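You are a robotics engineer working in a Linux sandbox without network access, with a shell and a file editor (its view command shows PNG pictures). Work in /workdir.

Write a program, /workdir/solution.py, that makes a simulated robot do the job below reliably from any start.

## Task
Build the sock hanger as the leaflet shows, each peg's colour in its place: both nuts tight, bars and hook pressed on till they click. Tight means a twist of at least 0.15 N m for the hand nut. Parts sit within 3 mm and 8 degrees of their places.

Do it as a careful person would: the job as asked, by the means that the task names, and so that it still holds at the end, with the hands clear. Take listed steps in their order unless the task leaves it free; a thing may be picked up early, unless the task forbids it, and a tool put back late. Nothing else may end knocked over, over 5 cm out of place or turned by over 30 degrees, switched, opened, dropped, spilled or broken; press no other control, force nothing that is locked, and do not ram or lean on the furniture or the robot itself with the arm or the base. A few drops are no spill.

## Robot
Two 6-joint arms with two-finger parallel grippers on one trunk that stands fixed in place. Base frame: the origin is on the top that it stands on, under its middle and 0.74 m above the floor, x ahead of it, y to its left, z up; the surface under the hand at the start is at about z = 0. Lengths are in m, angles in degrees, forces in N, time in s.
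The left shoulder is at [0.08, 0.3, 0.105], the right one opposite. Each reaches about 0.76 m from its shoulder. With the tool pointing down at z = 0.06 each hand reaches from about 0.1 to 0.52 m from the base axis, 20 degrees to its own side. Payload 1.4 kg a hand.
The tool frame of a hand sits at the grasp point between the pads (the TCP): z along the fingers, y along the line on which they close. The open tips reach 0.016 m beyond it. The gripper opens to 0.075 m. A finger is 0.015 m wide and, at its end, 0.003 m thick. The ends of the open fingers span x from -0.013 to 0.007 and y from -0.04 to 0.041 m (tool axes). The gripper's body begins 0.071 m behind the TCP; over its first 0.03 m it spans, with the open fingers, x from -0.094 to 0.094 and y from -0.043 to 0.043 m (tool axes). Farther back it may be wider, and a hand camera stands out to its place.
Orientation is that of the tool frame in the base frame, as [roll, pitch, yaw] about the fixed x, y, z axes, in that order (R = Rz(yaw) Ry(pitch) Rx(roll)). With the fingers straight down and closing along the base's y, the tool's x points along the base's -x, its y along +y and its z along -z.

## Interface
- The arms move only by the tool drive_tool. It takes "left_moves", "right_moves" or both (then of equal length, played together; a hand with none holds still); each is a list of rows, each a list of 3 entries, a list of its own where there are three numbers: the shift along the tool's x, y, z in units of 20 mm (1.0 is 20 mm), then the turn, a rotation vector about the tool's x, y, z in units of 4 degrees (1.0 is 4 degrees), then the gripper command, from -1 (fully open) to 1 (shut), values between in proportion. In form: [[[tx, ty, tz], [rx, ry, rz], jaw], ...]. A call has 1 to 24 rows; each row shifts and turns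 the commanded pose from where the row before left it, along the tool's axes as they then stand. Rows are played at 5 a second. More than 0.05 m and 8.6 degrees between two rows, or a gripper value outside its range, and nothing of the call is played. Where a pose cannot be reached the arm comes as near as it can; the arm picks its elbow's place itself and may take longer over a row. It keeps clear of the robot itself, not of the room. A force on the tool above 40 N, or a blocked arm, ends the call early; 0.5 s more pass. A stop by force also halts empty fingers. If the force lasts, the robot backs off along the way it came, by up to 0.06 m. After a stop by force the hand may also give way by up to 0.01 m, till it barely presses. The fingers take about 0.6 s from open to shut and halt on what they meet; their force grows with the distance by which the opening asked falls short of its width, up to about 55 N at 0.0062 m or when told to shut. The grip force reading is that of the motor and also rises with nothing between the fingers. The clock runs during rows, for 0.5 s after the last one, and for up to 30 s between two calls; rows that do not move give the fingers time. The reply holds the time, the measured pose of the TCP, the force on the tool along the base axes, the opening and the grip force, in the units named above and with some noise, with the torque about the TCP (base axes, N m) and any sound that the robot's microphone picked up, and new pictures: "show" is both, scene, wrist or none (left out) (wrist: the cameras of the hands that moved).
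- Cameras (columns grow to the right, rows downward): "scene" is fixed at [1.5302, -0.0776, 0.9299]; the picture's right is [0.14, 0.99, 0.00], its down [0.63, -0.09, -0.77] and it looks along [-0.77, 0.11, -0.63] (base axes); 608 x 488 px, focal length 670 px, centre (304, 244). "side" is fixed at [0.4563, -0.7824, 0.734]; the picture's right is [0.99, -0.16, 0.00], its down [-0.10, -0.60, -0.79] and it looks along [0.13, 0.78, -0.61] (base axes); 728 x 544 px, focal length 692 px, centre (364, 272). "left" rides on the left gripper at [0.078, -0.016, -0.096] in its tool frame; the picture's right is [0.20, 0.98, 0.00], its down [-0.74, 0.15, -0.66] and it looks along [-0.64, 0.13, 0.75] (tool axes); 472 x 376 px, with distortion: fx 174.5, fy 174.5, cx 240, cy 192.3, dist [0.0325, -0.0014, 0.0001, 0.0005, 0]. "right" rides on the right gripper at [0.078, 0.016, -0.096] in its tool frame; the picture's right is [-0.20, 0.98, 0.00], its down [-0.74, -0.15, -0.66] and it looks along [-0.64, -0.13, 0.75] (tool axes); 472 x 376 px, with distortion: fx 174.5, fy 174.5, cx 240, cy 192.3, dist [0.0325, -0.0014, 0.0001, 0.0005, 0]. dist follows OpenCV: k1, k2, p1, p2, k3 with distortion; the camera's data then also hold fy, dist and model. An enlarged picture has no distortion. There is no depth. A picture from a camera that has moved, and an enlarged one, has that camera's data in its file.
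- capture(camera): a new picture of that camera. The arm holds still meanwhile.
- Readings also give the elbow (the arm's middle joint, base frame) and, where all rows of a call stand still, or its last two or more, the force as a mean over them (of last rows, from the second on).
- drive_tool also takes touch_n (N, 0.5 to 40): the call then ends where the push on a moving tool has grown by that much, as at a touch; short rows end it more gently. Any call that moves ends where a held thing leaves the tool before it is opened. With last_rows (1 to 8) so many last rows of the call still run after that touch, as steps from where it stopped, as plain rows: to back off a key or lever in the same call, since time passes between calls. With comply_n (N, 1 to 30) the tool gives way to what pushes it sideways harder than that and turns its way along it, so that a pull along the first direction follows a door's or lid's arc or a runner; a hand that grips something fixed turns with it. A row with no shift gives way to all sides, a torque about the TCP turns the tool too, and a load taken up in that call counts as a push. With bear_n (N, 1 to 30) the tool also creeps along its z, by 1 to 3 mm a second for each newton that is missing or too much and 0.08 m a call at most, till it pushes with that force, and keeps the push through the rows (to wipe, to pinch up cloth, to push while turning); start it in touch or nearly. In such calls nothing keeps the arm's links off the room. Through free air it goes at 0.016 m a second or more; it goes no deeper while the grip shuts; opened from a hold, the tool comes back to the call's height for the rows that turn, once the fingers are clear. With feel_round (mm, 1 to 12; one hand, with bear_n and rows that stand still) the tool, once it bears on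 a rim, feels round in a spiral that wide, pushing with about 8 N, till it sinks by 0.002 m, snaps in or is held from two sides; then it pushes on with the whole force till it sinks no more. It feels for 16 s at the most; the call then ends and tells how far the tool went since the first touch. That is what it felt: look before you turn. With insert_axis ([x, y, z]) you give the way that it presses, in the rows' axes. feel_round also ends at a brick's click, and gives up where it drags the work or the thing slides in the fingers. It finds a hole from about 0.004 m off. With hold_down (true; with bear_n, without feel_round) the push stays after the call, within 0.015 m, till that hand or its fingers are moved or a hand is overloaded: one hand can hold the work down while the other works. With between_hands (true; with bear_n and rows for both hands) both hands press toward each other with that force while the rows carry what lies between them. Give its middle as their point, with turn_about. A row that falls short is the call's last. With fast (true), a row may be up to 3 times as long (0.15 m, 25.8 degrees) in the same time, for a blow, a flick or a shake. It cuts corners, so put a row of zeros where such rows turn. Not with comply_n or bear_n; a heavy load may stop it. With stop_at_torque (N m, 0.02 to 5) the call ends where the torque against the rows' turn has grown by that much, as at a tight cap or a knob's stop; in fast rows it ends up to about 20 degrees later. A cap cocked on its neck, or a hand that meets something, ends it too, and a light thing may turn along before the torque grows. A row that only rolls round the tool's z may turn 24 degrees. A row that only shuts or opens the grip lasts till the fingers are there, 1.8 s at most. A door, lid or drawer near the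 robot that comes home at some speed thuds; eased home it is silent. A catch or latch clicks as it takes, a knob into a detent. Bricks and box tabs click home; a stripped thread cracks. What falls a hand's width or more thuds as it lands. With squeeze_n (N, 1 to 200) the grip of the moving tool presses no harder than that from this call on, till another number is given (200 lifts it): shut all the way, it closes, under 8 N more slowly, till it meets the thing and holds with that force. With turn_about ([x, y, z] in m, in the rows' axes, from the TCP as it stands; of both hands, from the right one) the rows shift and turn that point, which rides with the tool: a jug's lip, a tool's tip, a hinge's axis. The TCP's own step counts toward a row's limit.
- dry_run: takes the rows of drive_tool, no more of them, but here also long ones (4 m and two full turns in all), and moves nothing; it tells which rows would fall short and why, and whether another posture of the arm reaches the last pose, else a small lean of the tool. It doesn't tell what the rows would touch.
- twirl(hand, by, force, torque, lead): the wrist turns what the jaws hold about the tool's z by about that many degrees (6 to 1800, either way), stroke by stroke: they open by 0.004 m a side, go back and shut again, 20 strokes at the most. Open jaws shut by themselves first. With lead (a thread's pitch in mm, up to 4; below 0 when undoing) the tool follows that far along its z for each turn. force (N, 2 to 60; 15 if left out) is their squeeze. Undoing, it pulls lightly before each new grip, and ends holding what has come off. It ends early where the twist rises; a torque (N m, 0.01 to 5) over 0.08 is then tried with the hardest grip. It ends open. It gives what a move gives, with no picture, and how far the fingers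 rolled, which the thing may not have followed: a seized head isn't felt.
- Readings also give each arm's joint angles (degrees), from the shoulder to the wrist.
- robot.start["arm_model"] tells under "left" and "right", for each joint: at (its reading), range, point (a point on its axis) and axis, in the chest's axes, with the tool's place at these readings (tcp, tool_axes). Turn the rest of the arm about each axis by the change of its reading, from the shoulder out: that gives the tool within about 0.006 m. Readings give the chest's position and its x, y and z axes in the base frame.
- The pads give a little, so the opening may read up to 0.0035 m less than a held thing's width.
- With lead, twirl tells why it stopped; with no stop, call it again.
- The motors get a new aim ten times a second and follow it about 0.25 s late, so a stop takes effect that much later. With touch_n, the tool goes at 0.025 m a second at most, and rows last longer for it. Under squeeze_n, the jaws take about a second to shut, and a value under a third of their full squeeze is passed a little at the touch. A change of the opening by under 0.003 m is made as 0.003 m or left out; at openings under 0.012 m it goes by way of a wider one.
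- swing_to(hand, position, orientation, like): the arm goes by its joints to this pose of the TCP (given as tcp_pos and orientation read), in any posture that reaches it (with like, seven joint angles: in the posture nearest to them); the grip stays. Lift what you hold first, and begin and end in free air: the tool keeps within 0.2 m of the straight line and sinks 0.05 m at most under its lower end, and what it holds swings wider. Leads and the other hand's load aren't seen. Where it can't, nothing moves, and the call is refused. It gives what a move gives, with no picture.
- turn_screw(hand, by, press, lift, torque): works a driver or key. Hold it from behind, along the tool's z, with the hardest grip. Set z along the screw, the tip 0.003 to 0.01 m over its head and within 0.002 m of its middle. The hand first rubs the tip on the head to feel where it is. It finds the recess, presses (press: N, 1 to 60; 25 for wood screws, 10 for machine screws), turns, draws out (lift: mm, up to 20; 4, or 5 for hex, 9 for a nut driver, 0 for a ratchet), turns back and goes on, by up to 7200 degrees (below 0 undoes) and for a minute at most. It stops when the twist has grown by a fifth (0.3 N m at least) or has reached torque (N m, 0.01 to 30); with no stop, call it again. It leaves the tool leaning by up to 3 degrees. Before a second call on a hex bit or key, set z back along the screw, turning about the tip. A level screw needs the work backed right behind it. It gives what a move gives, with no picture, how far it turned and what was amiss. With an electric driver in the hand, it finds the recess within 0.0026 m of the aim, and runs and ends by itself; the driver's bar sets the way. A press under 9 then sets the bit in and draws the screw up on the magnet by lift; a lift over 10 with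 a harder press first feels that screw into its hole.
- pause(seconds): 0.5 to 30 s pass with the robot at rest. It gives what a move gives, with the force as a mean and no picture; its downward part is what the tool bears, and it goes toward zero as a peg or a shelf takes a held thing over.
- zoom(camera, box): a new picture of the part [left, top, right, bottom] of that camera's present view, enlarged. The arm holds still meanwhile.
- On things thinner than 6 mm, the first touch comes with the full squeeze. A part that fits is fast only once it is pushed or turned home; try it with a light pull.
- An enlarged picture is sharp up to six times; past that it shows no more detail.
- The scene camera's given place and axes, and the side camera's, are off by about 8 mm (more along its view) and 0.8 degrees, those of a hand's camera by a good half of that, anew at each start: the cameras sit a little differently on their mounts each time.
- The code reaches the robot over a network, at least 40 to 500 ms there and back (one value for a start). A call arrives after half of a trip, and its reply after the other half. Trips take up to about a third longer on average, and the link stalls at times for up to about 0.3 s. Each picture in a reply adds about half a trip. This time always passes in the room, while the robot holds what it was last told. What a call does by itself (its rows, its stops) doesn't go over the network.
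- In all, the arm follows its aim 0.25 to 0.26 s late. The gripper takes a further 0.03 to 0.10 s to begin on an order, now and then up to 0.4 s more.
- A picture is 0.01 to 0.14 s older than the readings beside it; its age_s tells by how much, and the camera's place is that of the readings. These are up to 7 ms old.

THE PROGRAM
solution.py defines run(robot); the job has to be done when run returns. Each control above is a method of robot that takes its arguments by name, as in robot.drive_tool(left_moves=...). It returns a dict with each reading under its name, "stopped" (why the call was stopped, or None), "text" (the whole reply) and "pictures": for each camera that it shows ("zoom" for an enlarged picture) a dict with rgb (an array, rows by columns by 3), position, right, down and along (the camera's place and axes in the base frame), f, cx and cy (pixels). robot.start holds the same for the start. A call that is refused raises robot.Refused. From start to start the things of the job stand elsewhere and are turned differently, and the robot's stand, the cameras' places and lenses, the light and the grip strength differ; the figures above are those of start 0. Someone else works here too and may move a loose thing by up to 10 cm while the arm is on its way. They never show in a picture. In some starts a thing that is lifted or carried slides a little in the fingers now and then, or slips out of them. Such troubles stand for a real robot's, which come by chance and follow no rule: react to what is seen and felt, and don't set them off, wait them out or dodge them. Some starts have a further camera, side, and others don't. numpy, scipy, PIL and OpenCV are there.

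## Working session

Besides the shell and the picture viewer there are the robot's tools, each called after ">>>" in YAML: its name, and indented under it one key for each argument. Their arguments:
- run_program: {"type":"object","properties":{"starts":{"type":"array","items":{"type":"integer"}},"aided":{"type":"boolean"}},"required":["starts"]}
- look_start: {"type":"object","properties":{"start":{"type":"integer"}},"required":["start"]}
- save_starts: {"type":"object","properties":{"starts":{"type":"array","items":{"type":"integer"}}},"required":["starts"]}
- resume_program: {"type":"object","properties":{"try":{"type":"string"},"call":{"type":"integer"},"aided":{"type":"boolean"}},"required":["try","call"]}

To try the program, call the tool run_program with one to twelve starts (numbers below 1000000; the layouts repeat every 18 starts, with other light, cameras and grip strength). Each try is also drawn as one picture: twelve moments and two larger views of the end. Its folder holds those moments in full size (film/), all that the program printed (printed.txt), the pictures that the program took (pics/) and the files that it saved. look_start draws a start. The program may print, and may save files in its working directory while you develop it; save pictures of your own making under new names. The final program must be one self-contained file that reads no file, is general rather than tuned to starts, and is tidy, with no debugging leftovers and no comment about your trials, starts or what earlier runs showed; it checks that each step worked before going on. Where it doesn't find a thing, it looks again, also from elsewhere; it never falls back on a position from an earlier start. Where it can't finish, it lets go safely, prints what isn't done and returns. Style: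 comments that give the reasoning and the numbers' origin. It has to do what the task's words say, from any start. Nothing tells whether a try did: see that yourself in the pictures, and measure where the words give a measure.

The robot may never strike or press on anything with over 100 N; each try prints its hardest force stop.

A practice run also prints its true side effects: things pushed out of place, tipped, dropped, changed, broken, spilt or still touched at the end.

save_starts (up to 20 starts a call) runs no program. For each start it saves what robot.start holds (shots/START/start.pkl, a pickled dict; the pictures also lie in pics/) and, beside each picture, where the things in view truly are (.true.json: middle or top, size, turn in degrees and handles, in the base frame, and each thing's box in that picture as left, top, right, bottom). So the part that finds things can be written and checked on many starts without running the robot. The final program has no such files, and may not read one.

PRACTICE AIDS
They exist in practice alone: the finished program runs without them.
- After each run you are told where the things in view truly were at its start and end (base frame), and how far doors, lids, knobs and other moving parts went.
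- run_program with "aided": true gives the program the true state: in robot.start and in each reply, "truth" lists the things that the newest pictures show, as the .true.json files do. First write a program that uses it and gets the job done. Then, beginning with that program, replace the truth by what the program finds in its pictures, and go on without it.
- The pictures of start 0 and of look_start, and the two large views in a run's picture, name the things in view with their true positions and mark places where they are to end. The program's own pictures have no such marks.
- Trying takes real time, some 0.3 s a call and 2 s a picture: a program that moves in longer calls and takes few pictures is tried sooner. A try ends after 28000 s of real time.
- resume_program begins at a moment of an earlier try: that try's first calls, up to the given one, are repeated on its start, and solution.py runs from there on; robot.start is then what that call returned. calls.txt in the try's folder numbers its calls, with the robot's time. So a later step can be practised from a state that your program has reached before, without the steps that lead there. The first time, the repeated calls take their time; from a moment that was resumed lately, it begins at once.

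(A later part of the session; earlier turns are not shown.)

```bash
cd /workdir; cat src/30_vision.py src/40_kinematics.py
```

```text
# ---------------------------------------------------------------- fitting shapes to pictures

class Frame:
    """A pose that is known only so well (cov), perhaps riding on another frame."""

    def __init__(self, T, cov=None, parent=None, shape=None, name=''):
        self.T, self.cov, self.parent, self.shape, self.name = T, cov, parent, shape, name

    def world(self):
        return self.T if self.parent is None else self.parent.world() @ self.T

    def chain(self):
        return [self] + (self.parent.chain() if self.parent else [])


def colour_features(rgb):
    """Log brightness and two chroma values; shading changes only the first."""
    rgb = np.asarray(rgb, np.float32) + 14  # the offset keeps the grain of dark areas small
    total = rgb.sum(-1)
    return np.stack([0.5 * np.log(total), 2.2 * (rgb[..., 0] - rgb[..., 2]) / total,
                     1.3 * (2 * rgb[..., 1] - rgb[..., 0] - rgb[..., 2]) / total], -1)


PAINT_FEATURES = colour_features(list(PAINT.values()))


def camera_pose(picture):
    axes = np.array([picture['right'], picture['down'], picture['along']], float).T
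    return pose(Rotation.from_matrix(axes).as_matrix(), picture['position'])


class View:
    """A picture without distortion, and the frame of the camera that took it."""

    def __init__(self, picture, eye):
        self.rgb, self.eye = np.asarray(picture['rgb']), eye
        self.f, self.centre = picture['f'], np.array([picture['cx'], picture['cy']]) - 0.5
        self.size = np.array(self.rgb.shape[1::-1])
        self.blurred = {}

    def features(self, blur):
        if blur not in self.blurred:
            self.blurred[blur] = colour_features(cv2.GaussianBlur(self.rgb.astype(np.float32), (0, 0), blur))
        return self.blurred[blur]

    def pixels(self, points):
        local = apply(inv(self.eye.world()), points)
        return self.centre + self.f * local[..., :2] / np.maximum(local[..., 2:], 1e-3)

    def rays(self, pixels):
        flat = (np.asarray(pixels, float) - self.centre) / self.f
        return unit(np.concatenate([flat, np.ones_like(flat[..., :1])], -1)) @ self.eye.world()[:3, :3].T

    def shows(self, body):
        """Whether the ball round a body reaches into the picture."""
        x, y, z = apply(inv(self.eye.world()) @ body.world(), body.shape.middle)
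        low, high = -self.centre / self.f, (self.size - self.centre) / self.f
        inside = np.r_[(x, y) - low * z, high * z - (x, y)] / np.hypot(1, np.r_[low, high])
        return min(inside.min(), z) > -body.shape.radius

    def on_level(self, pixels, height):
        rays, origin = self.rays(pixels), self.eye.world()[:3, 3]
        return origin + rays * (height - origin[2]) / rays[..., 2:]


def first_hits(bodies, origin, rays, own=None, skip=None):
    distance, paint = np.full(len(rays), np.inf), np.full(len(rays), -1)
    for body in bodies:
        T = body.world()
        start = (origin - T[:3, 3]) @ T[:3, :3]
        to_middle = T[:3, :3] @ (body.shape.middle - start)
        beside = to_middle @ to_middle - np.maximum(rays @ to_middle, 0) ** 2
        near = np.nonzero(beside < body.shape.radius ** 2)[0]
        if len(near):
            d, p = body.shape.cast(start, rays[near] @ T[:3, :3], skip[near] if body is own else None)
            paint[near], distance[near] = np.where(d < distance[near], p, paint[near]), np.minimum(d, distance[near])
    return distance, paint


class Outline:
    """Points along those edges of a body that a view should show, with the colour step
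    that is to be expected across each."""

    def __init__(self, view, body, scene, spacing):
        self.view, self.body = view, body
        shape, to_body = body.shape, inv(body.world()) @ view.eye.world()
        eye, to_cam = to_body[:3, 3], inv(to_body)
        sight = (shape.a + shape.b) / 2 - eye
        front1, front2 = np.sum(shape.n1 * sight, 1) < 0, np.sum(shape.n2 * sight, 1) < 0
        edges = np.nonzero(shape.drawn & ((front1 != front2) | (front1 & shape.sharp)))[0]
        a, b = apply(to_cam, shape.a[edges]), apply(to_cam, shape.b[edges])

        # Cut the edges to the field of view, then space the points evenly in the picture.
        low, high = (4 - view.centre) / view.f, (view.size - 5 - view.centre) / view.f
        walls = np.array([[1, 0, -low[0]], [-1, 0, high[0]], [0, 1, -low[1]], [0, -1, high[1]], [0, 0, 1]]).T
        room_a, room_b = (p @ walls - [0, 0, 0, 0, 0.015] for p in (a, b))
        cut = room_a / np.where(room_a == room_b, 1e-12, room_a - room_b)
        t0, t1 = np.where(room_a < 0, cut, 0).max(1), np.where(room_b < 0, cut, 1).min(1)
        keep = (t0 < t1) & ~((room_a < 0) & (room_b < 0)).any(1)
        edges, a, b, t0, t1 = edges[keep], a[keep], b[keep], t0[keep], t1[keep]
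        a, b = a + t0[:, None] * (b - a), a + t1[:, None] * (b - a)
        length = view.f * np.linalg.norm(a[:, :2] / a[:, 2:] - b[:, :2] / b[:, 2:], axis=1)
        count = np.floor(length / spacing + (edges * 0.618) % 1).astype(int)
        which = np.repeat(np.arange(len(edges)), count)
        s = (np.arange(len(which)) - np.repeat(np.cumsum(count) - count, count) + 0.5) / count[which]
        s = s * a[which, 2] / (s * a[which, 2] + (1 - s) * b[which, 2])
        edge, t = edges[which], t0[which] + s * (t1 - t0)[which]

        # A rounded edge shows where the line of sight grazes it; a crease shows at its crest.
        run = shape.b[edge] - shape.a[edge]
        core = shape.a[edge] + t[:, None] * run
        crest = unit(shape.n1[edge] + shape.n2[edge])
        out = unit(np.cross(run, core - eye))
        out *= np.where(np.sum(out * crest, 1) < 0, -1, 1)[:, None]
        rim = (front1 != front2)[edge]
        bulge = np.where(rim[:, None], out, crest)
        local = core + shape.r[edge, None] * bulge
        sight = (local - eye) @ body.world()[:3, :3].T
        distance = np.linalg.norm(sight, axis=1)
        behind, paint = first_hits(scene, view.eye.world()[:3, 3], unit(sight), body, shape.owner[edge])
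        own = shape.paints[shape.owner[edge]]
        slack = 0.8 * MM + 1.5 * shape.r[edge]
        seen = (behind > distance - slack) & ~((behind < distance + slack) & (paint == own))

        # Shading can reverse a small step in brightness, but hardly a large one, nor one in hue.
        step = np.where((rim & (paint >= 0))[:, None], PAINT_FEATURES[paint] - PAINT_FEATURES[own], 0)
        step[:, 1:] = np.where((rim & (paint < 0))[:, None], -PAINT_FEATURES[own, 1:], step[:, 1:])
        hued = np.linalg.norm(step[:, 1:], axis=1) > 0.3
        step[:, 0] *= np.where(hued, 0.2, np.abs(step[:, 0]) > 0.3)
        step[~hued, 1:] = 0
        self.step = unit(step)[seen]
        self.plain = (rim & (paint != own))[seen]
        self.local, self.edge, self.t, self.bulge = local[seen], edge[seen], t[seen], bulge[seen]
        normal = (out @ to_cam[:3, :3].T)[seen]
        self.normal = unit(normal[:, :2])
        self.start = view.pixels(apply(body.world(), self.local))

    def offsets(self):
        """How far each point lies outside the place where it was drawn (pixels)."""
        return np.sum((self.view.pixels(apply(self.body.world(), self.local)) - self.start) * self.normal, 1)

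    def gradient(self):
        """The change of the offsets as the points move along the base axes."""
        eye = self.view.eye.world()
        cam = apply(inv(eye) @ self.body.world(), self.local)
        rate = np.c_[self.normal, -np.sum(self.normal * cam[:, :2], 1) / cam[:, 2]] * self.view.f / cam[:, 2:]
        return rate @ eye[:3, :3].T

    def jacobian(self, free):
        points, rate = apply(self.body.world(), self.local), self.gradient()
        out = np.zeros((len(points), 6 * len(free)))
        for i, frame in enumerate(free):
            sign = (frame in self.body.chain()) - (frame in self.view.eye.chain())
            if sign:
                T = frame.world()
                out[:, 6 * i:6 * i + 6] = sign * np.c_[rate @ T[:3, :3], np.cross(points - T[:3, 3], rate) @ T[:3, :3]]
        return out

    def profile(self, steps, pitch, blur):
        """How much the picture looks like each point's edge, at `steps` places to either side."""
        along = np.arange(-steps - 1, steps + 2) * pitch
        total = 0
        for aside in (-1.5, 0.0, 1.5):
            at = (self.start + aside * pitch * self.normal[:, ::-1] * (1, -1))[:, None] + along[:, None] * self.normal[:, None]
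            total = total + cv2.remap(self.view.features(blur), at.astype(np.float32), None, cv2.INTER_LINEAR,
                                      borderMode=cv2.BORDER_REPLICATE)
        slope = (total[:, 2:] - total[:, :-2]) * (blur + 0.7) / (6 * pitch)
        size = np.linalg.norm(slope, axis=2)
        agree = np.einsum('nsk,nk->ns', slope, self.step)
        known = self.step.any(1)[:, None]
        return np.where(known, np.clip(agree, 0, None) * 0.6 + 0.4 * size * (agree > 0), 0.6 * size)


def edge_score(strength):
    return strength / (strength + 0.04)  # a slope of 0.04 is a faint edge, some four times the grain


def edge_peaks(strength, pitch, most=4):
    """Places (pixels) and strengths of the best few edges in each profile."""
    mid, before, after = strength[:, 1:-1], strength[:, :-2], strength[:, 2:]
    peak = np.where((mid > before) & (mid >= after) & (mid > 0.012), mid, 0)
    best = np.argsort(-peak, 1)[:, :most]
    mid, before, after, peak = (np.take_along_axis(v, best, 1) for v in (mid, before, after, peak))
    fine = 0.5 * (before - after) / np.minimum(before - 2 * mid + after, -1e-9)
    return (best + 1 - strength.shape[1] // 2 + np.clip(fine, -0.5, 0.5)) * pitch, peak


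class Fit:
    """Moves the free frames, within their uncertainty, till the bodies' edges lie on edges
    in the views. `scene` is all that can hide them or lie behind them."""

    NOISE = 1.2  # pixels; more than an edge's scatter, since neighbouring points err alike

    def __init__(self, views, bodies, scene, free):
        self.views, self.bodies, self.scene, self.free = views, bodies, scene, free
        self.priors = [frame.T.copy() for frame in free]
        self.prior_cov = np.zeros((6 * len(free),) * 2)
        for i, frame in enumerate(free):
            self.prior_cov[6 * i:6 * i + 6, 6 * i:6 * i + 6] = frame.cov
        self.prior_info = np.linalg.inv(self.prior_cov)
        self.cov, self.outlines, self.matched = self.prior_cov, [], {}
        self.random = np.random.default_rng(0)

    def draw(self, spacing):
        drawn = []
        for view in self.views:
            scene = [body for body in self.scene if view.shows(body)]
            drawn += [Outline(view, body, scene, spacing) for body in self.bodies if body in scene]
        self.outlines = [o for o in drawn if len(o.local)]
        return bool(self.outlines)

    def strayed(self):
        return np.concatenate([pose_step(prior, frame.T) for prior, frame in zip(self.priors, self.free)])

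    def move(self, step):
        for i, frame in enumerate(self.free):
            frame.T = step_pose(frame.T, step[6 * i:6 * i + 6])

    def jacobian(self):
        return np.concatenate([o.jacobian(self.free) for o in self.outlines])

    def search(self, scale):
        """Tries many poses at random and closes in on the best; this gets past wrong edges
        that would trap the refinement. Returns how widely it looked (pixels)."""
        if not self.draw(9):
            return 0.0
        J, cov = self.jacobian(), self.prior_cov * scale ** 2
        width = float(np.clip(3 * np.percentile(np.sqrt(np.sum(J @ cov * J, 1)), 80), 4, 90))
        pitch = max(1.0, width / 24)
        steps = int(width / pitch) + 2
        strength = np.concatenate([o.profile(steps, pitch, round(max(1.0, 0.7 * pitch), 1)) for o in self.outlines])
        some = self.random.permutation(len(J))[:500]
        J, score = (J[some] / pitch).astype(np.float32), edge_score(strength[some]).astype(np.float32)
        score -= score.mean(1, keepdims=True)
        score[:, [0, -1]] = 0
        mean, strayed, rows = np.zeros(len(cov)), self.strayed(), np.arange(len(J)) * score.shape[1]
        for soften in (3.0, 2.2, 1.6, 1.2, 0.9, 0.6, 0.4):
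            soft = cv2.GaussianBlur(score, (2 * int(3 * soften) + 3, 1), soften).ravel()
            trials = mean + self.random.standard_normal((1200, len(cov))) @ np.linalg.cholesky(cov).T
            at = np.clip(trials.astype(np.float32) @ J.T + steps + 0.5, 0, 2 * steps).astype(np.int32)
            far = np.sum((trials + strayed) @ self.prior_info * (trials + strayed), 1)
            best = trials[np.argsort(0.1 * far - soft[at + rows].sum(1))[:40]]
            mean, cov = best[:15].mean(0), 1.2 * np.cov(best.T) + 0.08 * cov
        self.move(mean)
        return width

    def refine(self, widths):
        """Least squares on the nearest likely edges, with an ever narrower idea of near."""
        if not self.draw(6):
            return
        steps = int(2.5 * widths[0]) + 2
        place, strength = edge_peaks(np.concatenate([o.profile(steps, 1.0, 0.9) for o in self.outlines]), 1.0)
        merit = edge_score(strength) * np.sqrt(strength / np.maximum(strength[:, :1], 1e-9))
        rows = np.arange(len(place))
        for width in widths:
            J = self.jacobian()
            miss = place - np.concatenate([o.offsets() for o in self.outlines])[:, None]
            likely = merit * np.exp(-0.5 * (miss / width) ** 2)
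            pick = likely.argmax(1)
            miss, weight = miss[rows, pick], likely[rows, pick] / self.NOISE ** 2
            self.cov = np.linalg.inv(J.T * weight @ J + self.prior_info)
            self.move(self.cov @ (J.T @ (weight * miss) - self.prior_info @ self.strayed()))
        self.miss, self.weight = miss, weight
        found = np.split((np.abs(miss) < 1.5) & (strength[rows, pick] > 0.02),
                         np.cumsum([len(o.local) for o in self.outlines])[:-1])
        self.matched = {(o.view, o.body): hit[o.plain] for o, hit in zip(self.outlines, found)}

    def solve(self, search=True):
        scale = 1.0
        while search and self.search(scale) > 14 and scale > 0.05:
            scale *= 0.35
        self.refine((4, 3, 2.5, 2))
        self.refine((2, 1.5, 1.2, 1, 1))
        return self

    def support(self, body=None, view=None):
        """Which share of the expected outline was found, and how many points that is of."""
        hits = [hit for (v, b), hit in self.matched.items() if body in (None, b) and view in (None, v)]
        hits = np.concatenate(hits) if hits else np.zeros(0)
        return (float(hits.mean()) if len(hits) else 0.0), len(hits)

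    def cov_of(self, frame):
        i = 6 * self.free.index(frame)
        return self.cov[i:i + 6, i:i + 6]

    def undo(self):
        for frame, prior in zip(self.free, self.priors):
            frame.T = prior.copy()



# ---------------------------------------------------------------- kinematics

# Link lengths (m), worked out from the joint axes in arm_model.
SHOULDER, UPPER_ARM, FOREARM, WRIST = 0.02, 0.264, 0.25224, 0.0739
FOREARM_BEND = 13.76 * DEG
TCP_FROM_WRIST = np.array([0.044, 0.0, 0.1664])


def turns(axis, angles):
    """Rotation matrices about x, y or z (0, 1, 2) for an array of angles."""
    out = np.zeros(np.shape(angles) + (3, 3))
    i, j = (axis + 1) % 3, (axis + 2) % 3
    out[..., axis, axis] = 1
    out[..., i, i] = out[..., j, j] = np.cos(angles)
    out[..., j, i], out[..., i, j] = np.sin(angles), -np.sin(angles)
    return out


def poses(rot, pos):
    rot, pos = np.asarray(rot), np.asarray(pos, float)
    out = np.zeros(np.broadcast_shapes(rot.shape[:-2], pos.shape[:-1]) + (4, 4))
    out[..., :3, :3], out[..., :3, 3], out[..., 3, 3] = rot, pos, 1
    return out


def pointing(heading, tilt, roll=0.0):
    """Tool axes for fingers that lean out of the vertical by `tilt`, toward `heading`."""
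    return turns(2, heading) @ turns(1, np.pi - np.asarray(tilt)) @ turns(2, roll)


class Kinematics:
    """Joint vectors hold the six real joints (radians): swing, shoulder, elbow, wrist pitch,
    wrist yaw and roll, signed alike for both arms. All methods take batches."""

    REAL = [0, 1, 3, 4, 5, 6]
    ZERO = np.array([0, 0, 0, 0, 90, 0])

    def __init__(self, model, chest):
        mirror = np.sign(model['axis'][0][2])
        self.signs = np.array([mirror, 1, 1, 1, mirror, mirror])
        self.base = np.add(chest, [*model['point'][0][:2], model['point'][1][2]]).round(3)
        self.low, self.high = np.sort([self.from_reading(side) for side in np.transpose(model['range'])], 0)

    def from_reading(self, angles):
        return (np.asarray(angles, float)[self.REAL] - self.ZERO) * self.signs * DEG

    def to_reading(self, q):
        return np.insert(q / DEG * self.signs + self.ZERO, 2, 0.0).tolist()

    def chain(self, q):
        """The tool's pose, a point on each joint's axis, and each axis."""
        q = np.moveaxis(np.asarray(q, float), -1, 0)
        swing = turns(2, q[0])
        links = [swing @ turns(1, a) for a in (q[1], q[1] + q[2] - FOREARM_BEND, q[1] + q[2] + q[3])]
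        points = [self.base + 0 * swing[..., 0], self.base + SHOULDER * swing[..., 0]]
        for link, length in zip(links, (UPPER_ARM, FOREARM, WRIST)):
            points.append(points[-1] + length * link[..., 2])
        rot = links[2] @ turns(0, q[4]) @ turns(2, q[5])
        axes = [swing[..., 2]] + 3 * [swing[..., 1]] + [links[2][..., 0], rot[..., 2]]
        return poses(rot, points[-1] + rot @ TCP_FROM_WRIST), np.stack(points + points[-1:], -2), np.stack(axes, -2)

    def tool(self, q):
        return self.chain(q)[0]

    def jacobian(self, q, point=None):
        """Shift of a point on the tool (the TCP if left out) and turn, per radian of each joint."""
        T, points, axes = self.chain(q)
        return np.r_[np.cross(axes, (T[:3, 3] if point is None else point) - points).T, axes.T]

    def joints(self, T):
        """The elbow-up posture for a tool pose; NaN where the arm is too short."""
        rot = T[..., :3, :3]
        wrist = T[..., :3, 3] - rot @ TCP_FROM_WRIST - self.base
        swing = np.arctan2(wrist[..., 1], wrist[..., 0])
        rot = turns(2, -swing) @ rot
        pitch = np.arctan2(rot[..., 0, 2], rot[..., 2, 2]) % (2 * math.pi)
        yaw, roll = -np.arcsin(np.clip(rot[..., 1, 2], -1, 1)), np.arctan2(rot[..., 1, 0], rot[..., 1, 1])
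        out = np.hypot(wrist[..., 0], wrist[..., 1]) - SHOULDER - WRIST * np.sin(pitch)
        up = wrist[..., 2] - WRIST * np.cos(pitch)
        cosine = (out ** 2 + up ** 2 - UPPER_ARM ** 2 - FOREARM ** 2) / (2 * UPPER_ARM * FOREARM)
        bend = np.arccos(np.where(np.abs(cosine) < 1, cosine, np.nan))
        shoulder = np.arctan2(out, up) - np.arctan2(FOREARM * np.sin(bend), UPPER_ARM + FOREARM * np.cos(bend))
        elbow = bend + FOREARM_BEND
        return np.stack([swing, shoulder, elbow, pitch - shoulder - elbow, yaw, roll], -1)

    def margin(self, q):
        """How far the nearest joint is from its stop, a straight elbow counted as one (radians)."""
        room = np.minimum(np.minimum(q - self.low, self.high - q).min(-1), q[..., 2] - FOREARM_BEND - 12 * DEG)
        return np.nan_to_num(room, nan=-1.0)
```

```bash
cd /workdir; cat src/50_things.py src/60_arm.py
```

```text
# ---------------------------------------------------------------- the things and the hand

# All sizes are in mm, measured on enlarged pictures. In the frames of the tray (the mat with
# its wooden holders) and of the spine, x runs along the spine, from the racks to the rails.
SPINE_TOP, MAT_TOP, RACK_TOP, RAIL_TOP = 88, 8, 76, 20
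TENONS, STUD, SPINE_EYE, BAR_EYE, BEAM = (80, 135), 38, 170.1, 81.8, 14
TENON_HEIGHT, STUD_HEIGHT, PLATE, COLUMN_TOP, POST_TOP = 10, 24, 7, 46, 59
PEG_LENGTH, PEG_HEAD, NUT_HEIGHT = 58, 15, 22
RACK_ROWS, RACK_PITCH = (-228, -272), 46


def eye(x, y, z, wall, paint):
    return [box(x, (y[0], y[0] + wall), z, paint, 0.7), box(x, (y[1] - wall, y[1]), z, paint, 0.7),
            box((x[0], x[0] + wall), y, z, paint, 0.7), box((x[1] - wall, x[1]), y, z, paint, 0.7)]


def hole(x, z, radius):
    return rod((x, 0, z - 0.1), (x, 0, z + 0.02), radius, 'hole', lines='outline')


def tray_shape():
    solids = [box(about(0, 740), about(0, 255), (-3, MAT_TOP), 'mat', 3.5),
              box(about(0, 860), (-330, 190), (-5, 0), 'table', lines='none')]
    for side in (-1, 1):
        block = about(side * 107.5, 16.2)
        solids += [box(block, about(0, 40.2), (MAT_TOP, SPINE_TOP - BEAM), 'wood', 0.5),
                   box(block, (10.35, 20.1), (71, 84), 'wood', 0.5), box(block, (-20.1, -10.35), (71, 84), 'wood', 0.5),
                   box((211.7, 358), about(side * 45, 10.6), (MAT_TOP, RAIL_TOP), 'wood', 0.5)]
        solids += [box(about(x, 20), (side * 118, side * 109.8), (MAT_TOP, 74), 'wood', 0.5) for x in RACK_ROWS]
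    return Shape(solids + [box(about(x, 20.2), about(0, 236), (68, RACK_TOP), 'wood', 0.5) for x in RACK_ROWS])


def spine_shape():
    solids = [box(about(0, 323), about(0, 20.6), (-BEAM, 0), 'white', 1.9)]
    for side in (-1, 1):
        solids += eye(about(side * SPINE_EYE, 19.4), about(0, 25.4), (-BEAM, 0), 3.7, 'white')
        x = side * STUD
        solids += [rod((x, 0, 0), (x, 0, 22.2), 2.9, 'brass'), rod((x, 0, 22.2), (x, 0, STUD_HEIGHT), 2.9, 'brass', 2)]
        for x in side * np.array(TENONS):
            solids += [box(about(x, 8), about(0, 8), (-1, 8), 'white', lines='outline'),
                       taper(about(x, 8), about(0, 8), 8, about(x, 6.3), about(0, 6.3), TENON_HEIGHT, 'white')]
    return Shape(solids)


def bar_shape():
    solids = [box(about(0, 12.9), about(0, 140), (0, BEAM), 'teal', 1.6),
              box(about(0, 17), about(0, 16.3), (0, BEAM), 'teal', 0.7)]
    for side in (-1, 1):
        solids += eye(about(0, 19.7), about(side * BAR_EYE, 25.7), (0, BEAM), 4, 'teal')
    return Shape(solids)


def peg_shape(paint):
    widths = [(17.3, 0), (17.3, 16.7), (11.4, 34.8), (13.15, 42.2), (7.65, PEG_LENGTH)]
    return Shape([box(about(0, 13.7), about(0, 23.6), (0, PEG_HEAD), paint, 1.8)] +
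                 [taper(about(0, 10.3), about(0, w0), -z0, about(0, 10.3), about(0, w1), -z1, paint)
                  for (w0, z0), (w1, z1) in zip(widths, widths[1:])])


def nut_shape():
    return Shape([rod((0, 0, 0), (0, 0, 7), 7.1, 'steel'), rod((0, 0, 7), (0, 0, 21), 11, 'orange', sides=24),
                  rod((0, 0, 21), (0, 0, NUT_HEIGHT), 11, 'orange', 10.2, sides=24), hole(0, NUT_HEIGHT, 3)])


def post_shape():
    return Shape([box(about(0, 100), about(0, 22.2), (0, PLATE), 'grey', 0.5),
                  rod((0, 0, PLATE), (0, 0, COLUMN_TOP), 7.5, 'grey'), rod((0, 0, COLUMN_TOP), (0, 0, 57.5), 5, 'grey'),
                  rod((0, 0, 57.5), (0, 0, POST_TOP), 5, 'grey', 4.1), hole(-STUD, PLATE, 3.4), hole(STUD, PLATE, 3.4)])


def hook_shape():
    bend = [(19.2 * math.cos(a), 0, 58.4 + 19.2 * math.sin(a)) for a in np.linspace(239.5, -21, 11) * DEG]
    wire = [(0, 0, 20.5), (0, 0, 33.2)] + bend
    return Shape([rod((0, 0, 0), (0, 0, 20.5), 11, 'white')] +
                 [rod(a, b, 4, 'white', sides=12, lines='outline') for a, b in zip(wire, wire[1:])])


# The leaflet's frame lies under the middle of its front edge, with y to the reader.
LEAFLET_WIDTH, LEAFLET_SLOPE, LEAFLET_DEPTH, BOARD = 423, 301, 191, 3
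LEAFLET_BOARD = pose(rot_x(30 * DEG), (0, 0, 4 * MM))


def leaflet_shape():
    board = box(about(0, LEAFLET_WIDTH), (-BOARD, 0), (0, LEAFLET_SLOPE), 'paper')
    return Shape([Solid(*np.split(apply(LEAFLET_BOARD, board.corners), 2), 'paper', lines='outline'),
                  box(about(0, 420), (-LEAFLET_DEPTH, -3), (0, 4), 'paper', lines='outline'),
                  taper(about(0, 262), about(-181, 3), 3, about(0, 262), about(-116, 3), 194, 'paper', 'none')])


SHAPES = {'tray': tray_shape(), 'spine': spine_shape(), 'bar': bar_shape(), 'nut': nut_shape(),
          'post': post_shape(), 'hook': hook_shape(), 'leaflet': leaflet_shape(),
          **{paint: peg_shape(paint) for paint in ('blue', 'yellow', 'red')}}
SKINS = {name: shape.skin(0.03 if name == 'leaflet' else 0.008) for name, shape in SHAPES.items() if name != 'tray'}

# Sections of a finger along the tool's z: z, both ends in x, inner and outer face from the pad.
FINGER = [(13, -5.2, 6, 0.1, 2.1), (11, -7.3, 6.4, 0.2, 2.4), (-3, -19.8, 6.4, 0.4, 4.6),
          (-17, -32.5, 6.6, 1.2, 7.7), (-31, -44.5, 6.5, 2, 13.9), (-45, -61.6, 7, 3.3, 19.6),
          (-58, -95, 5, 4, 28), (-69, -95, 5, 4, 28)]
TIP, FULL_OPENING = 16, 75 * MM  # the tips touch things a little beyond where they are seen to end


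def finger_shape(side):
    rings = [np.array(oblong((x0, x1), (side * y0, side * y1), z)) * MM for z, x0, x1, y0, y1 in FINGER]
    return Shape([Solid(a, b, 'black', lines='outline' if b[0, 2] > -50 * MM else 'none')
                  for a, b in zip(rings, rings[1:])])


def palm_shape(mount):
    """The gripper's body, and the camera on its stalk: a 20 mm cube just behind the lens."""
    cube = box(about(0, 21), about(0, 21), about(-15.5, 21), 'black').corners
    return Shape([box((-95, 7), about(0, 90), (-88, -67), 'black', lines='none'),
                  rod((-44, 0, -88), (-44, 0, -195), 28.2, 'black', lines='outline'),
                  rod((-20, 0, -116), apply(mount, cube.mean(0)) / MM, 6, 'black', sides=4, lines='none'),
                  Solid(*np.split(apply(mount, cube), 2), 'black', lines='none')])


FINGER_SHAPES = {side: finger_shape(side) for side in (-1, 1)}
FINGER_SKINS = {side: np.r_[FINGER_SHAPES[side].skin(11 * MM),
                            np.array([(x, side * y, TIP) for x in (-5, 6) for y in (0, 3)]) * MM] for side in (-1, 1)}

# The arm's three links and its foot as round bars, and the post between the arms.
LINK_RADIUS = 0.046
LINK_SHAPES = [Shape([rod((0, 0, -30), (0, 0, length / MM + 30), LINK_RADIUS / MM, 'white', sides=8, lines='none')])
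               for length in (UPPER_ARM, FOREARM, WRIST)]
FOOT_SHAPE = Shape([rod((0, 0, -105), (0, 0, 0), 42, 'black', sides=8, lines='none'),
                    box(about(0, 76), about(0, 204), (-105, -85), 'black', lines='none')])
TRUNK_SHAPE = Shape([rod((0, 0, z0), (0, 0, z1), r0, 'black', r1, sides=12, lines='none')
                     for z0, z1, r0, r1 in ((0, 50, 51, 51), (50, 115, 46, 27), (115, 900, 22, 22))])


# ---------------------------------------------------------------- the arms

class Trouble(Exception):
    """A step did not work out."""


class Camera:
    def __init__(self, name, picture, frame):
        self.name, self.frame = name, frame
        self.f, self.centre = picture['f'], np.array([picture['cx'], picture['cy']])
        self.size = np.array(np.shape(picture['rgb'])[1::-1])

    def box_round(self, points):
        """The part of the picture that holds these points, in the picture's own shape."""
        local = apply(inv(self.frame.world()), points)
        pixels = np.clip(self.centre + self.f * local[:, :2] / np.maximum(local[:, 2:], 0.01), 0, self.size)
        half = self.size / 2 * np.clip(np.max(np.ptp(pixels, axis=0) / self.size), 1 / 6, 1)
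        middle = np.clip((pixels.min(0) + pixels.max(0)) / 2, half, self.size - half)
        return [int(round(v)) for v in (*(middle - half), *(middle + half))]


class Arm:
    """Joint vectors come in three kinds: as aimed (`aim`), as read (`q`), and as they truly are.
    Friction parts the first two; offsets, sag and play part the last two."""

    STIFFNESS = np.array([80, 80, 80, 10, 10, 10])  # N m a radian, from pressing on the mat
    MASSES = np.array([1.3, 0.85, 0.8, 0.8])  # kg, rough: the three links and the hand
    BAND = np.array([0.25, 0.75, 0.5, 0.4, 0.4, 0.35]) * DEG  # how far a joint trails its aim
    BASE, OFFSET, SAG, PLAY = (slice(i, i + 6) for i in (0, 6, 12, 18))
    PLAY_SIZE = np.array([0.1, 0.1, 0.1, 0.25, 0.25, 0.25]) * DEG

    def __init__(self, robot, side):
        start, self.robot, self.side = robot.start, robot, side
        self.kin = Kinematics(start['arm_model'][side], start['chest position'])
        self.errors = np.zeros(24)
        self.errors[self.SAG] = np.array([0, 0.1, 0.15, 0.6, 0.6, 0.6]) * DEG
        self.cov = np.diag(np.r_[np.array([8, 8, 3]) * MM, np.array([0.3, 0.3, 1]) * DEG,
                                 np.array([0.5, 1, 1, 1.8, 1.8, 1.8]) * DEG,
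                                 np.array([0.01, 0.1, 0.15, 0.8, 0.8, 0.8]) * DEG, self.PLAY_SIZE] ** 2)
        self.lag = np.c_[np.zeros(6), self.BAND]
        self.lag_cov = np.array([np.diag([0.6 * band, 0.3 * band]) ** 2 for band in self.BAND])

        self.hand = Frame(self.tool_reading(start), name=side)
        self.told_mount = inv(self.hand.T) @ camera_pose(start['pictures'][side])
        self.camera = Camera(side, start['pictures'][side], Frame(self.told_mount.copy(), spread(5, 0.5), self.hand))
        self.palm = Frame(np.eye(4), None, self.hand, palm_shape(self.told_mount), 'palm')
        self.palm_skin = self.palm.shape.skin(16 * MM)
        self.fingers = [Frame(np.eye(4), None, self.hand, FINGER_SHAPES[s], 'finger') for s in (-1, 1)]
        self.links = [Frame(np.eye(4), shape=shape, name='link') for shape in LINK_SHAPES]
        self.foot = Frame(shift(*self.kin.base), shape=FOOT_SHAPE, name='foot')
        self.q = self.kin.joints(self.hand.T)
        self.aim, self.jaw, self.load = None, -1.0, None
        self.read(start)

    def bodies(self):
        return [self.palm] + self.fingers + self.links

    # --- where the hand truly is

    def weight_torques(self, q):
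        T, points, axes = self.kin.chain(q)
        centres = np.r_[(points[1:4] + points[2:5]) / 2, [apply(T, (-0.035, 0, -0.1))]]
        torques = np.einsum('jk,jmk->jm', axes, np.cross(centres - points[:, None], -9.81 * UP)) * self.MASSES
        return np.sum(torques * (np.arange(4) >= np.array([0, 0, 1, 2, 3, 3])[:, None]), 1)

    def bend(self, q):
        return self.errors[self.OFFSET] + self.errors[self.PLAY] + self.errors[self.SAG] * self.weight_torques(q)

    def base(self):
        return step_pose(shift(*self.kin.base), self.errors[self.BASE]) @ shift(*-self.kin.base)

    def joints(self, tools=None):
        """True joints for true tool poses (the present one if left out)."""
        return self.kin.joints(inv(self.base()) @ (self.hand.T if tools is None else tools))

    def reading_for(self, true):
        return true - self.bend(true - self.bend(self.q))

    def error_rates(self):
        """How the hand moves, along its own axes, with each of the errors."""
        true = self.q + self.bend(self.q)
        T, J = self.kin.tool(true), self.kin.jacobian(true)
        base = np.eye(6)
        base[:3, 3:] = np.cross(np.eye(3), T[:3, 3] - self.kin.base).T
        return np.kron(np.eye(2), T[:3, :3].T) @ np.c_[base, J, J * self.weight_torques(self.q), J]

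    def set_joints(self, q):
        # The play in the joints is drawn anew over some 20 degrees of motion, and a little at any move.
        kept = 0.97 * math.exp(-np.abs(q - self.q).max() / (20 * DEG)) if np.abs(q - self.q).max() > 0.1 * DEG else 1
        scale = np.ones(24)
        scale[self.PLAY] = kept
        self.errors, self.cov = self.errors * scale, self.cov * np.outer(scale, scale)
        self.cov[self.PLAY, self.PLAY] += np.diag(self.PLAY_SIZE ** 2) * (1 - kept ** 2)
        self.q = q
        self.place()

    def place(self):
        T, points, axes = self.kin.chain(self.q + self.bend(self.q))
        H = self.error_rates()
        self.hand.T, self.hand.cov = self.base() @ T, H @ self.cov @ H.T + spread(0.05, 0.02)
        for link, a, b in zip(self.links, points[1:], points[2:]):
            link.T = self.base() @ pose(np.c_[np.cross(axes[1], unit(b - a)), axes[1], unit(b - a)], a)

    def learn_place(self, before, cov):
        """Takes a fitted pose of the hand (it was thought at `before`) into the errors."""
        gain = self.cov @ self.error_rates().T @ np.linalg.inv(self.hand.cov)
        fitted = self.hand.T
        self.cov = self.cov - gain @ (self.hand.cov - cov) @ gain.T
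        self.errors = self.errors + gain @ pose_step(before, fitted)
        self.place()
        self.errors[self.PLAY] += np.nan_to_num(self.joints(fitted) - self.joints())
        self.place()

    def tool_reading(self, reply):
        angles = Rotation.from_euler('xyz', reply[self.side + '_orientation'], degrees=True)
        return pose(angles.as_matrix(), reply[self.side + '_tcp_pos'])

    def read(self, reply):
        # The tool's pose is told ten times finer than the joint angles are.
        q = self.kin.joints(self.tool_reading(reply))
        told = self.kin.from_reading(reply[self.side + '_joint angles'])
        self.set_joints(q if np.all(np.abs(q - told) < 0.5 * DEG) else told)
        self.width, self.force = reply[self.side + '_grip_width'], np.array(reply[self.side + '_wrist_force'])
        self.torque = np.array(reply[self.side + '_wrist_torque'])
        for finger, side in zip(self.fingers, (-1, 1)):
            finger.T = shift(y=side * self.width / 2)

    # --- the arm as an obstacle

    def skin(self, opening):
        return np.concatenate([self.palm_skin] + [FINGER_SKINS[s] + (0, s * opening / 2, 0) for s in (-1, 1)])

    def layout(self, joints):
        """Tool poses, and points along the links, for a batch of true joints."""
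        tools, points, _ = self.kin.chain(joints)
        parts = np.linspace(0, 1, 6)[:, None, None, None]
        along = points[:, 1:4] + parts * (points[:, 2:5] - points[:, 1:4])
        return self.base() @ tools, apply(self.base(), np.moveaxis(along, 0, 1).reshape(len(tools), -1, 3))

    # --- moving

    def learn_lag(self, way, noise):
        """Each joint that has just moved one way shows how far it trails: bias + way * band."""
        for j in np.nonzero(way)[0]:
            h, cov = np.array([1, way[j]]), self.lag_cov[j]
            gain = cov @ h / (h @ cov @ h + noise ** 2)
            self.lag[j] += gain * (self.aim[j] - self.q[j] - h @ self.lag[j])
            self.lag_cov[j] = cov - np.outer(gain, h @ cov)
        self.lag[:, 1] = np.clip(self.lag[:, 1], 0.3 * self.BAND, 2.2 * self.BAND)

    def forget_lag(self, moved):
        part = min(1.0, 0.01 + moved / (60 * DEG))
        self.lag_cov += part * np.array([np.diag([0.3 * band, 0.15 * band]) ** 2 for band in self.BAND])

    def swing(self, aim):
        """Sets the joints' aim outright. Unlike rows, this repeats to a tenth of a millimetre."""
        T = self.kin.tool(aim)
        try:
            reply = self.robot.swing_to(hand=self.side, position=T[:3, 3].tolist(), like=self.kin.to_reading(aim),
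                                        orientation=Rotation.from_matrix(T[:3, :3]).as_euler('xyz', degrees=True).tolist())
        except self.robot.Refused as refusal:
            raise Trouble(f'the {self.side} arm would not move ({refusal})')
        self.aim = aim
        return self.took(reply)

    def took(self, reply):
        self.read(reply)
        if reply['stopped']:
            self.aim = None  # a stop leaves the aim somewhere unknown
        return reply

    def nudge(self, T, free=True):
        """One step to a tool pose, each joint aimed past its mark by what friction holds back."""
        true = self.joints(T)
        if self.kin.margin(true) < -6 * DEG:
            raise Trouble(f'out of the {self.side} arm\'s reach')
        before, want = self.q, self.reading_for(true)
        way = np.sign(want - before) * (np.abs(want - before) > 0.02 * DEG)
        aim = want + self.lag[:, 0] + way * self.lag[:, 1]
        reply = self.swing(np.where(way == 0, self.aim, aim) if self.aim is not None else aim)
        if free and self.aim is not None:
            self.forget_lag(np.abs(self.q - before).max())
            moved = (self.q - before) * way > 0.04 * DEG
            self.learn_lag(way * moved, 0.03 * DEG)
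            self.lag[:, 0] += 0.5 * (want - self.q) * ((way != 0) & ~moved)
        return reply

    def settle(self, T, within=0.4 * MM, tries=4):
        for _ in range(tries):
            miss = pose_step(self.hand.T, T)
            if np.linalg.norm(miss[:3]) < within and np.linalg.norm(miss[3:]) < within / 0.04:
                break
            self.nudge(T)

    def play(self, aims, **options):
        """Plays joint aims as rows; an aim that is the present one holds still."""
        if self.aim is None:
            self.swing(self.q + self.lag[:, 0])
        tools = self.kin.tool(np.array([self.aim] + list(aims)))
        steps = [np.round(pose_step(a, b), 9) for a, b in zip(tools, tools[1:])]
        rows = [[(s[:3] / 0.02).tolist(), (s[3:] / (4 * DEG)).tolist(), float(self.jaw)] for s in steps]
        for first in range(0, len(rows), 24):
            reply = self.robot.drive_tool(**{self.side + '_moves': rows[first:first + 24]}, **options)
            self.aim = aims[:first + 24][-1]
            if self.took(reply)['stopped']:
                break
        return reply

    def follow(self, path, pace=1.0, **options):
        """Goes along a dense path of true joints, easing in and out."""
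        tools = self.kin.tool(path)
        steps = np.array([pose_step(a, b) for a, b in zip(tools, tools[1:])])
        cost = np.maximum(np.linalg.norm(steps[:, :3], axis=1) / 0.038, np.linalg.norm(steps[:, 3:], axis=1) / (6.5 * DEG))
        done = np.r_[0, np.cumsum(np.maximum(cost, np.abs(np.diff(path, axis=0)).max(1) / (9 * DEG)) + 1e-9)] / pace
        count = 2
        while True:
            speed = np.minimum(1, np.minimum(0.45 * np.arange(1, count + 1), 0.3 * np.arange(count, 0, -1)))
            if speed.sum() >= done[-1]:
                break
            count += 1
        marks = np.cumsum(speed) / speed.sum() * done[-1]
        before, way, aims = self.q, np.zeros(6), []
        stuck = before
        for true in np.transpose([np.interp(marks, done, column) for column in path.T]):
            want = self.reading_for(true)
            way = np.where(np.abs(want - stuck) > 0.15 * DEG, np.sign(want - stuck), way)
            stuck = np.where(np.abs(want - stuck) > 0.15 * DEG, want, stuck)
            aims.append(np.clip(want + self.lag[:, 0] + way * self.lag[:, 1], self.kin.low, self.kin.high))
        reply = self.play(aims, **options)
        self.forget_lag(np.abs(self.q - before).max())
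        if self.aim is not None:
            self.learn_lag(way, 0.25 * DEG)
        return reply

    def line(self, A, B):
        """True joints along the straight way between two tool poses."""
        step = pose_step(A, B)
        count = int(max(np.linalg.norm(step[:3]) / 0.012, np.linalg.norm(step[3:]) / (3 * DEG))) + 2
        return self.joints(np.array([step_pose(A, part * step) for part in np.linspace(0, 1, count)]))

    def slide(self, T, pace=0.6, **options):
        path = self.line(self.hand.T, T)
        if self.kin.margin(path).min() < -6 * DEG:
            raise Trouble(f'out of the {self.side} arm\'s reach')
        return self.follow(path, pace, **options)

    def set_jaws(self, opening, squeeze=None):
        self.jaw = float(np.clip(1 - 2 * opening / FULL_OPENING, -1, 1))
        if self.aim is None:
            self.swing(self.q + self.lag[:, 0])
        return self.play([self.aim], **({'squeeze_n': squeeze} if squeeze else {}))
```

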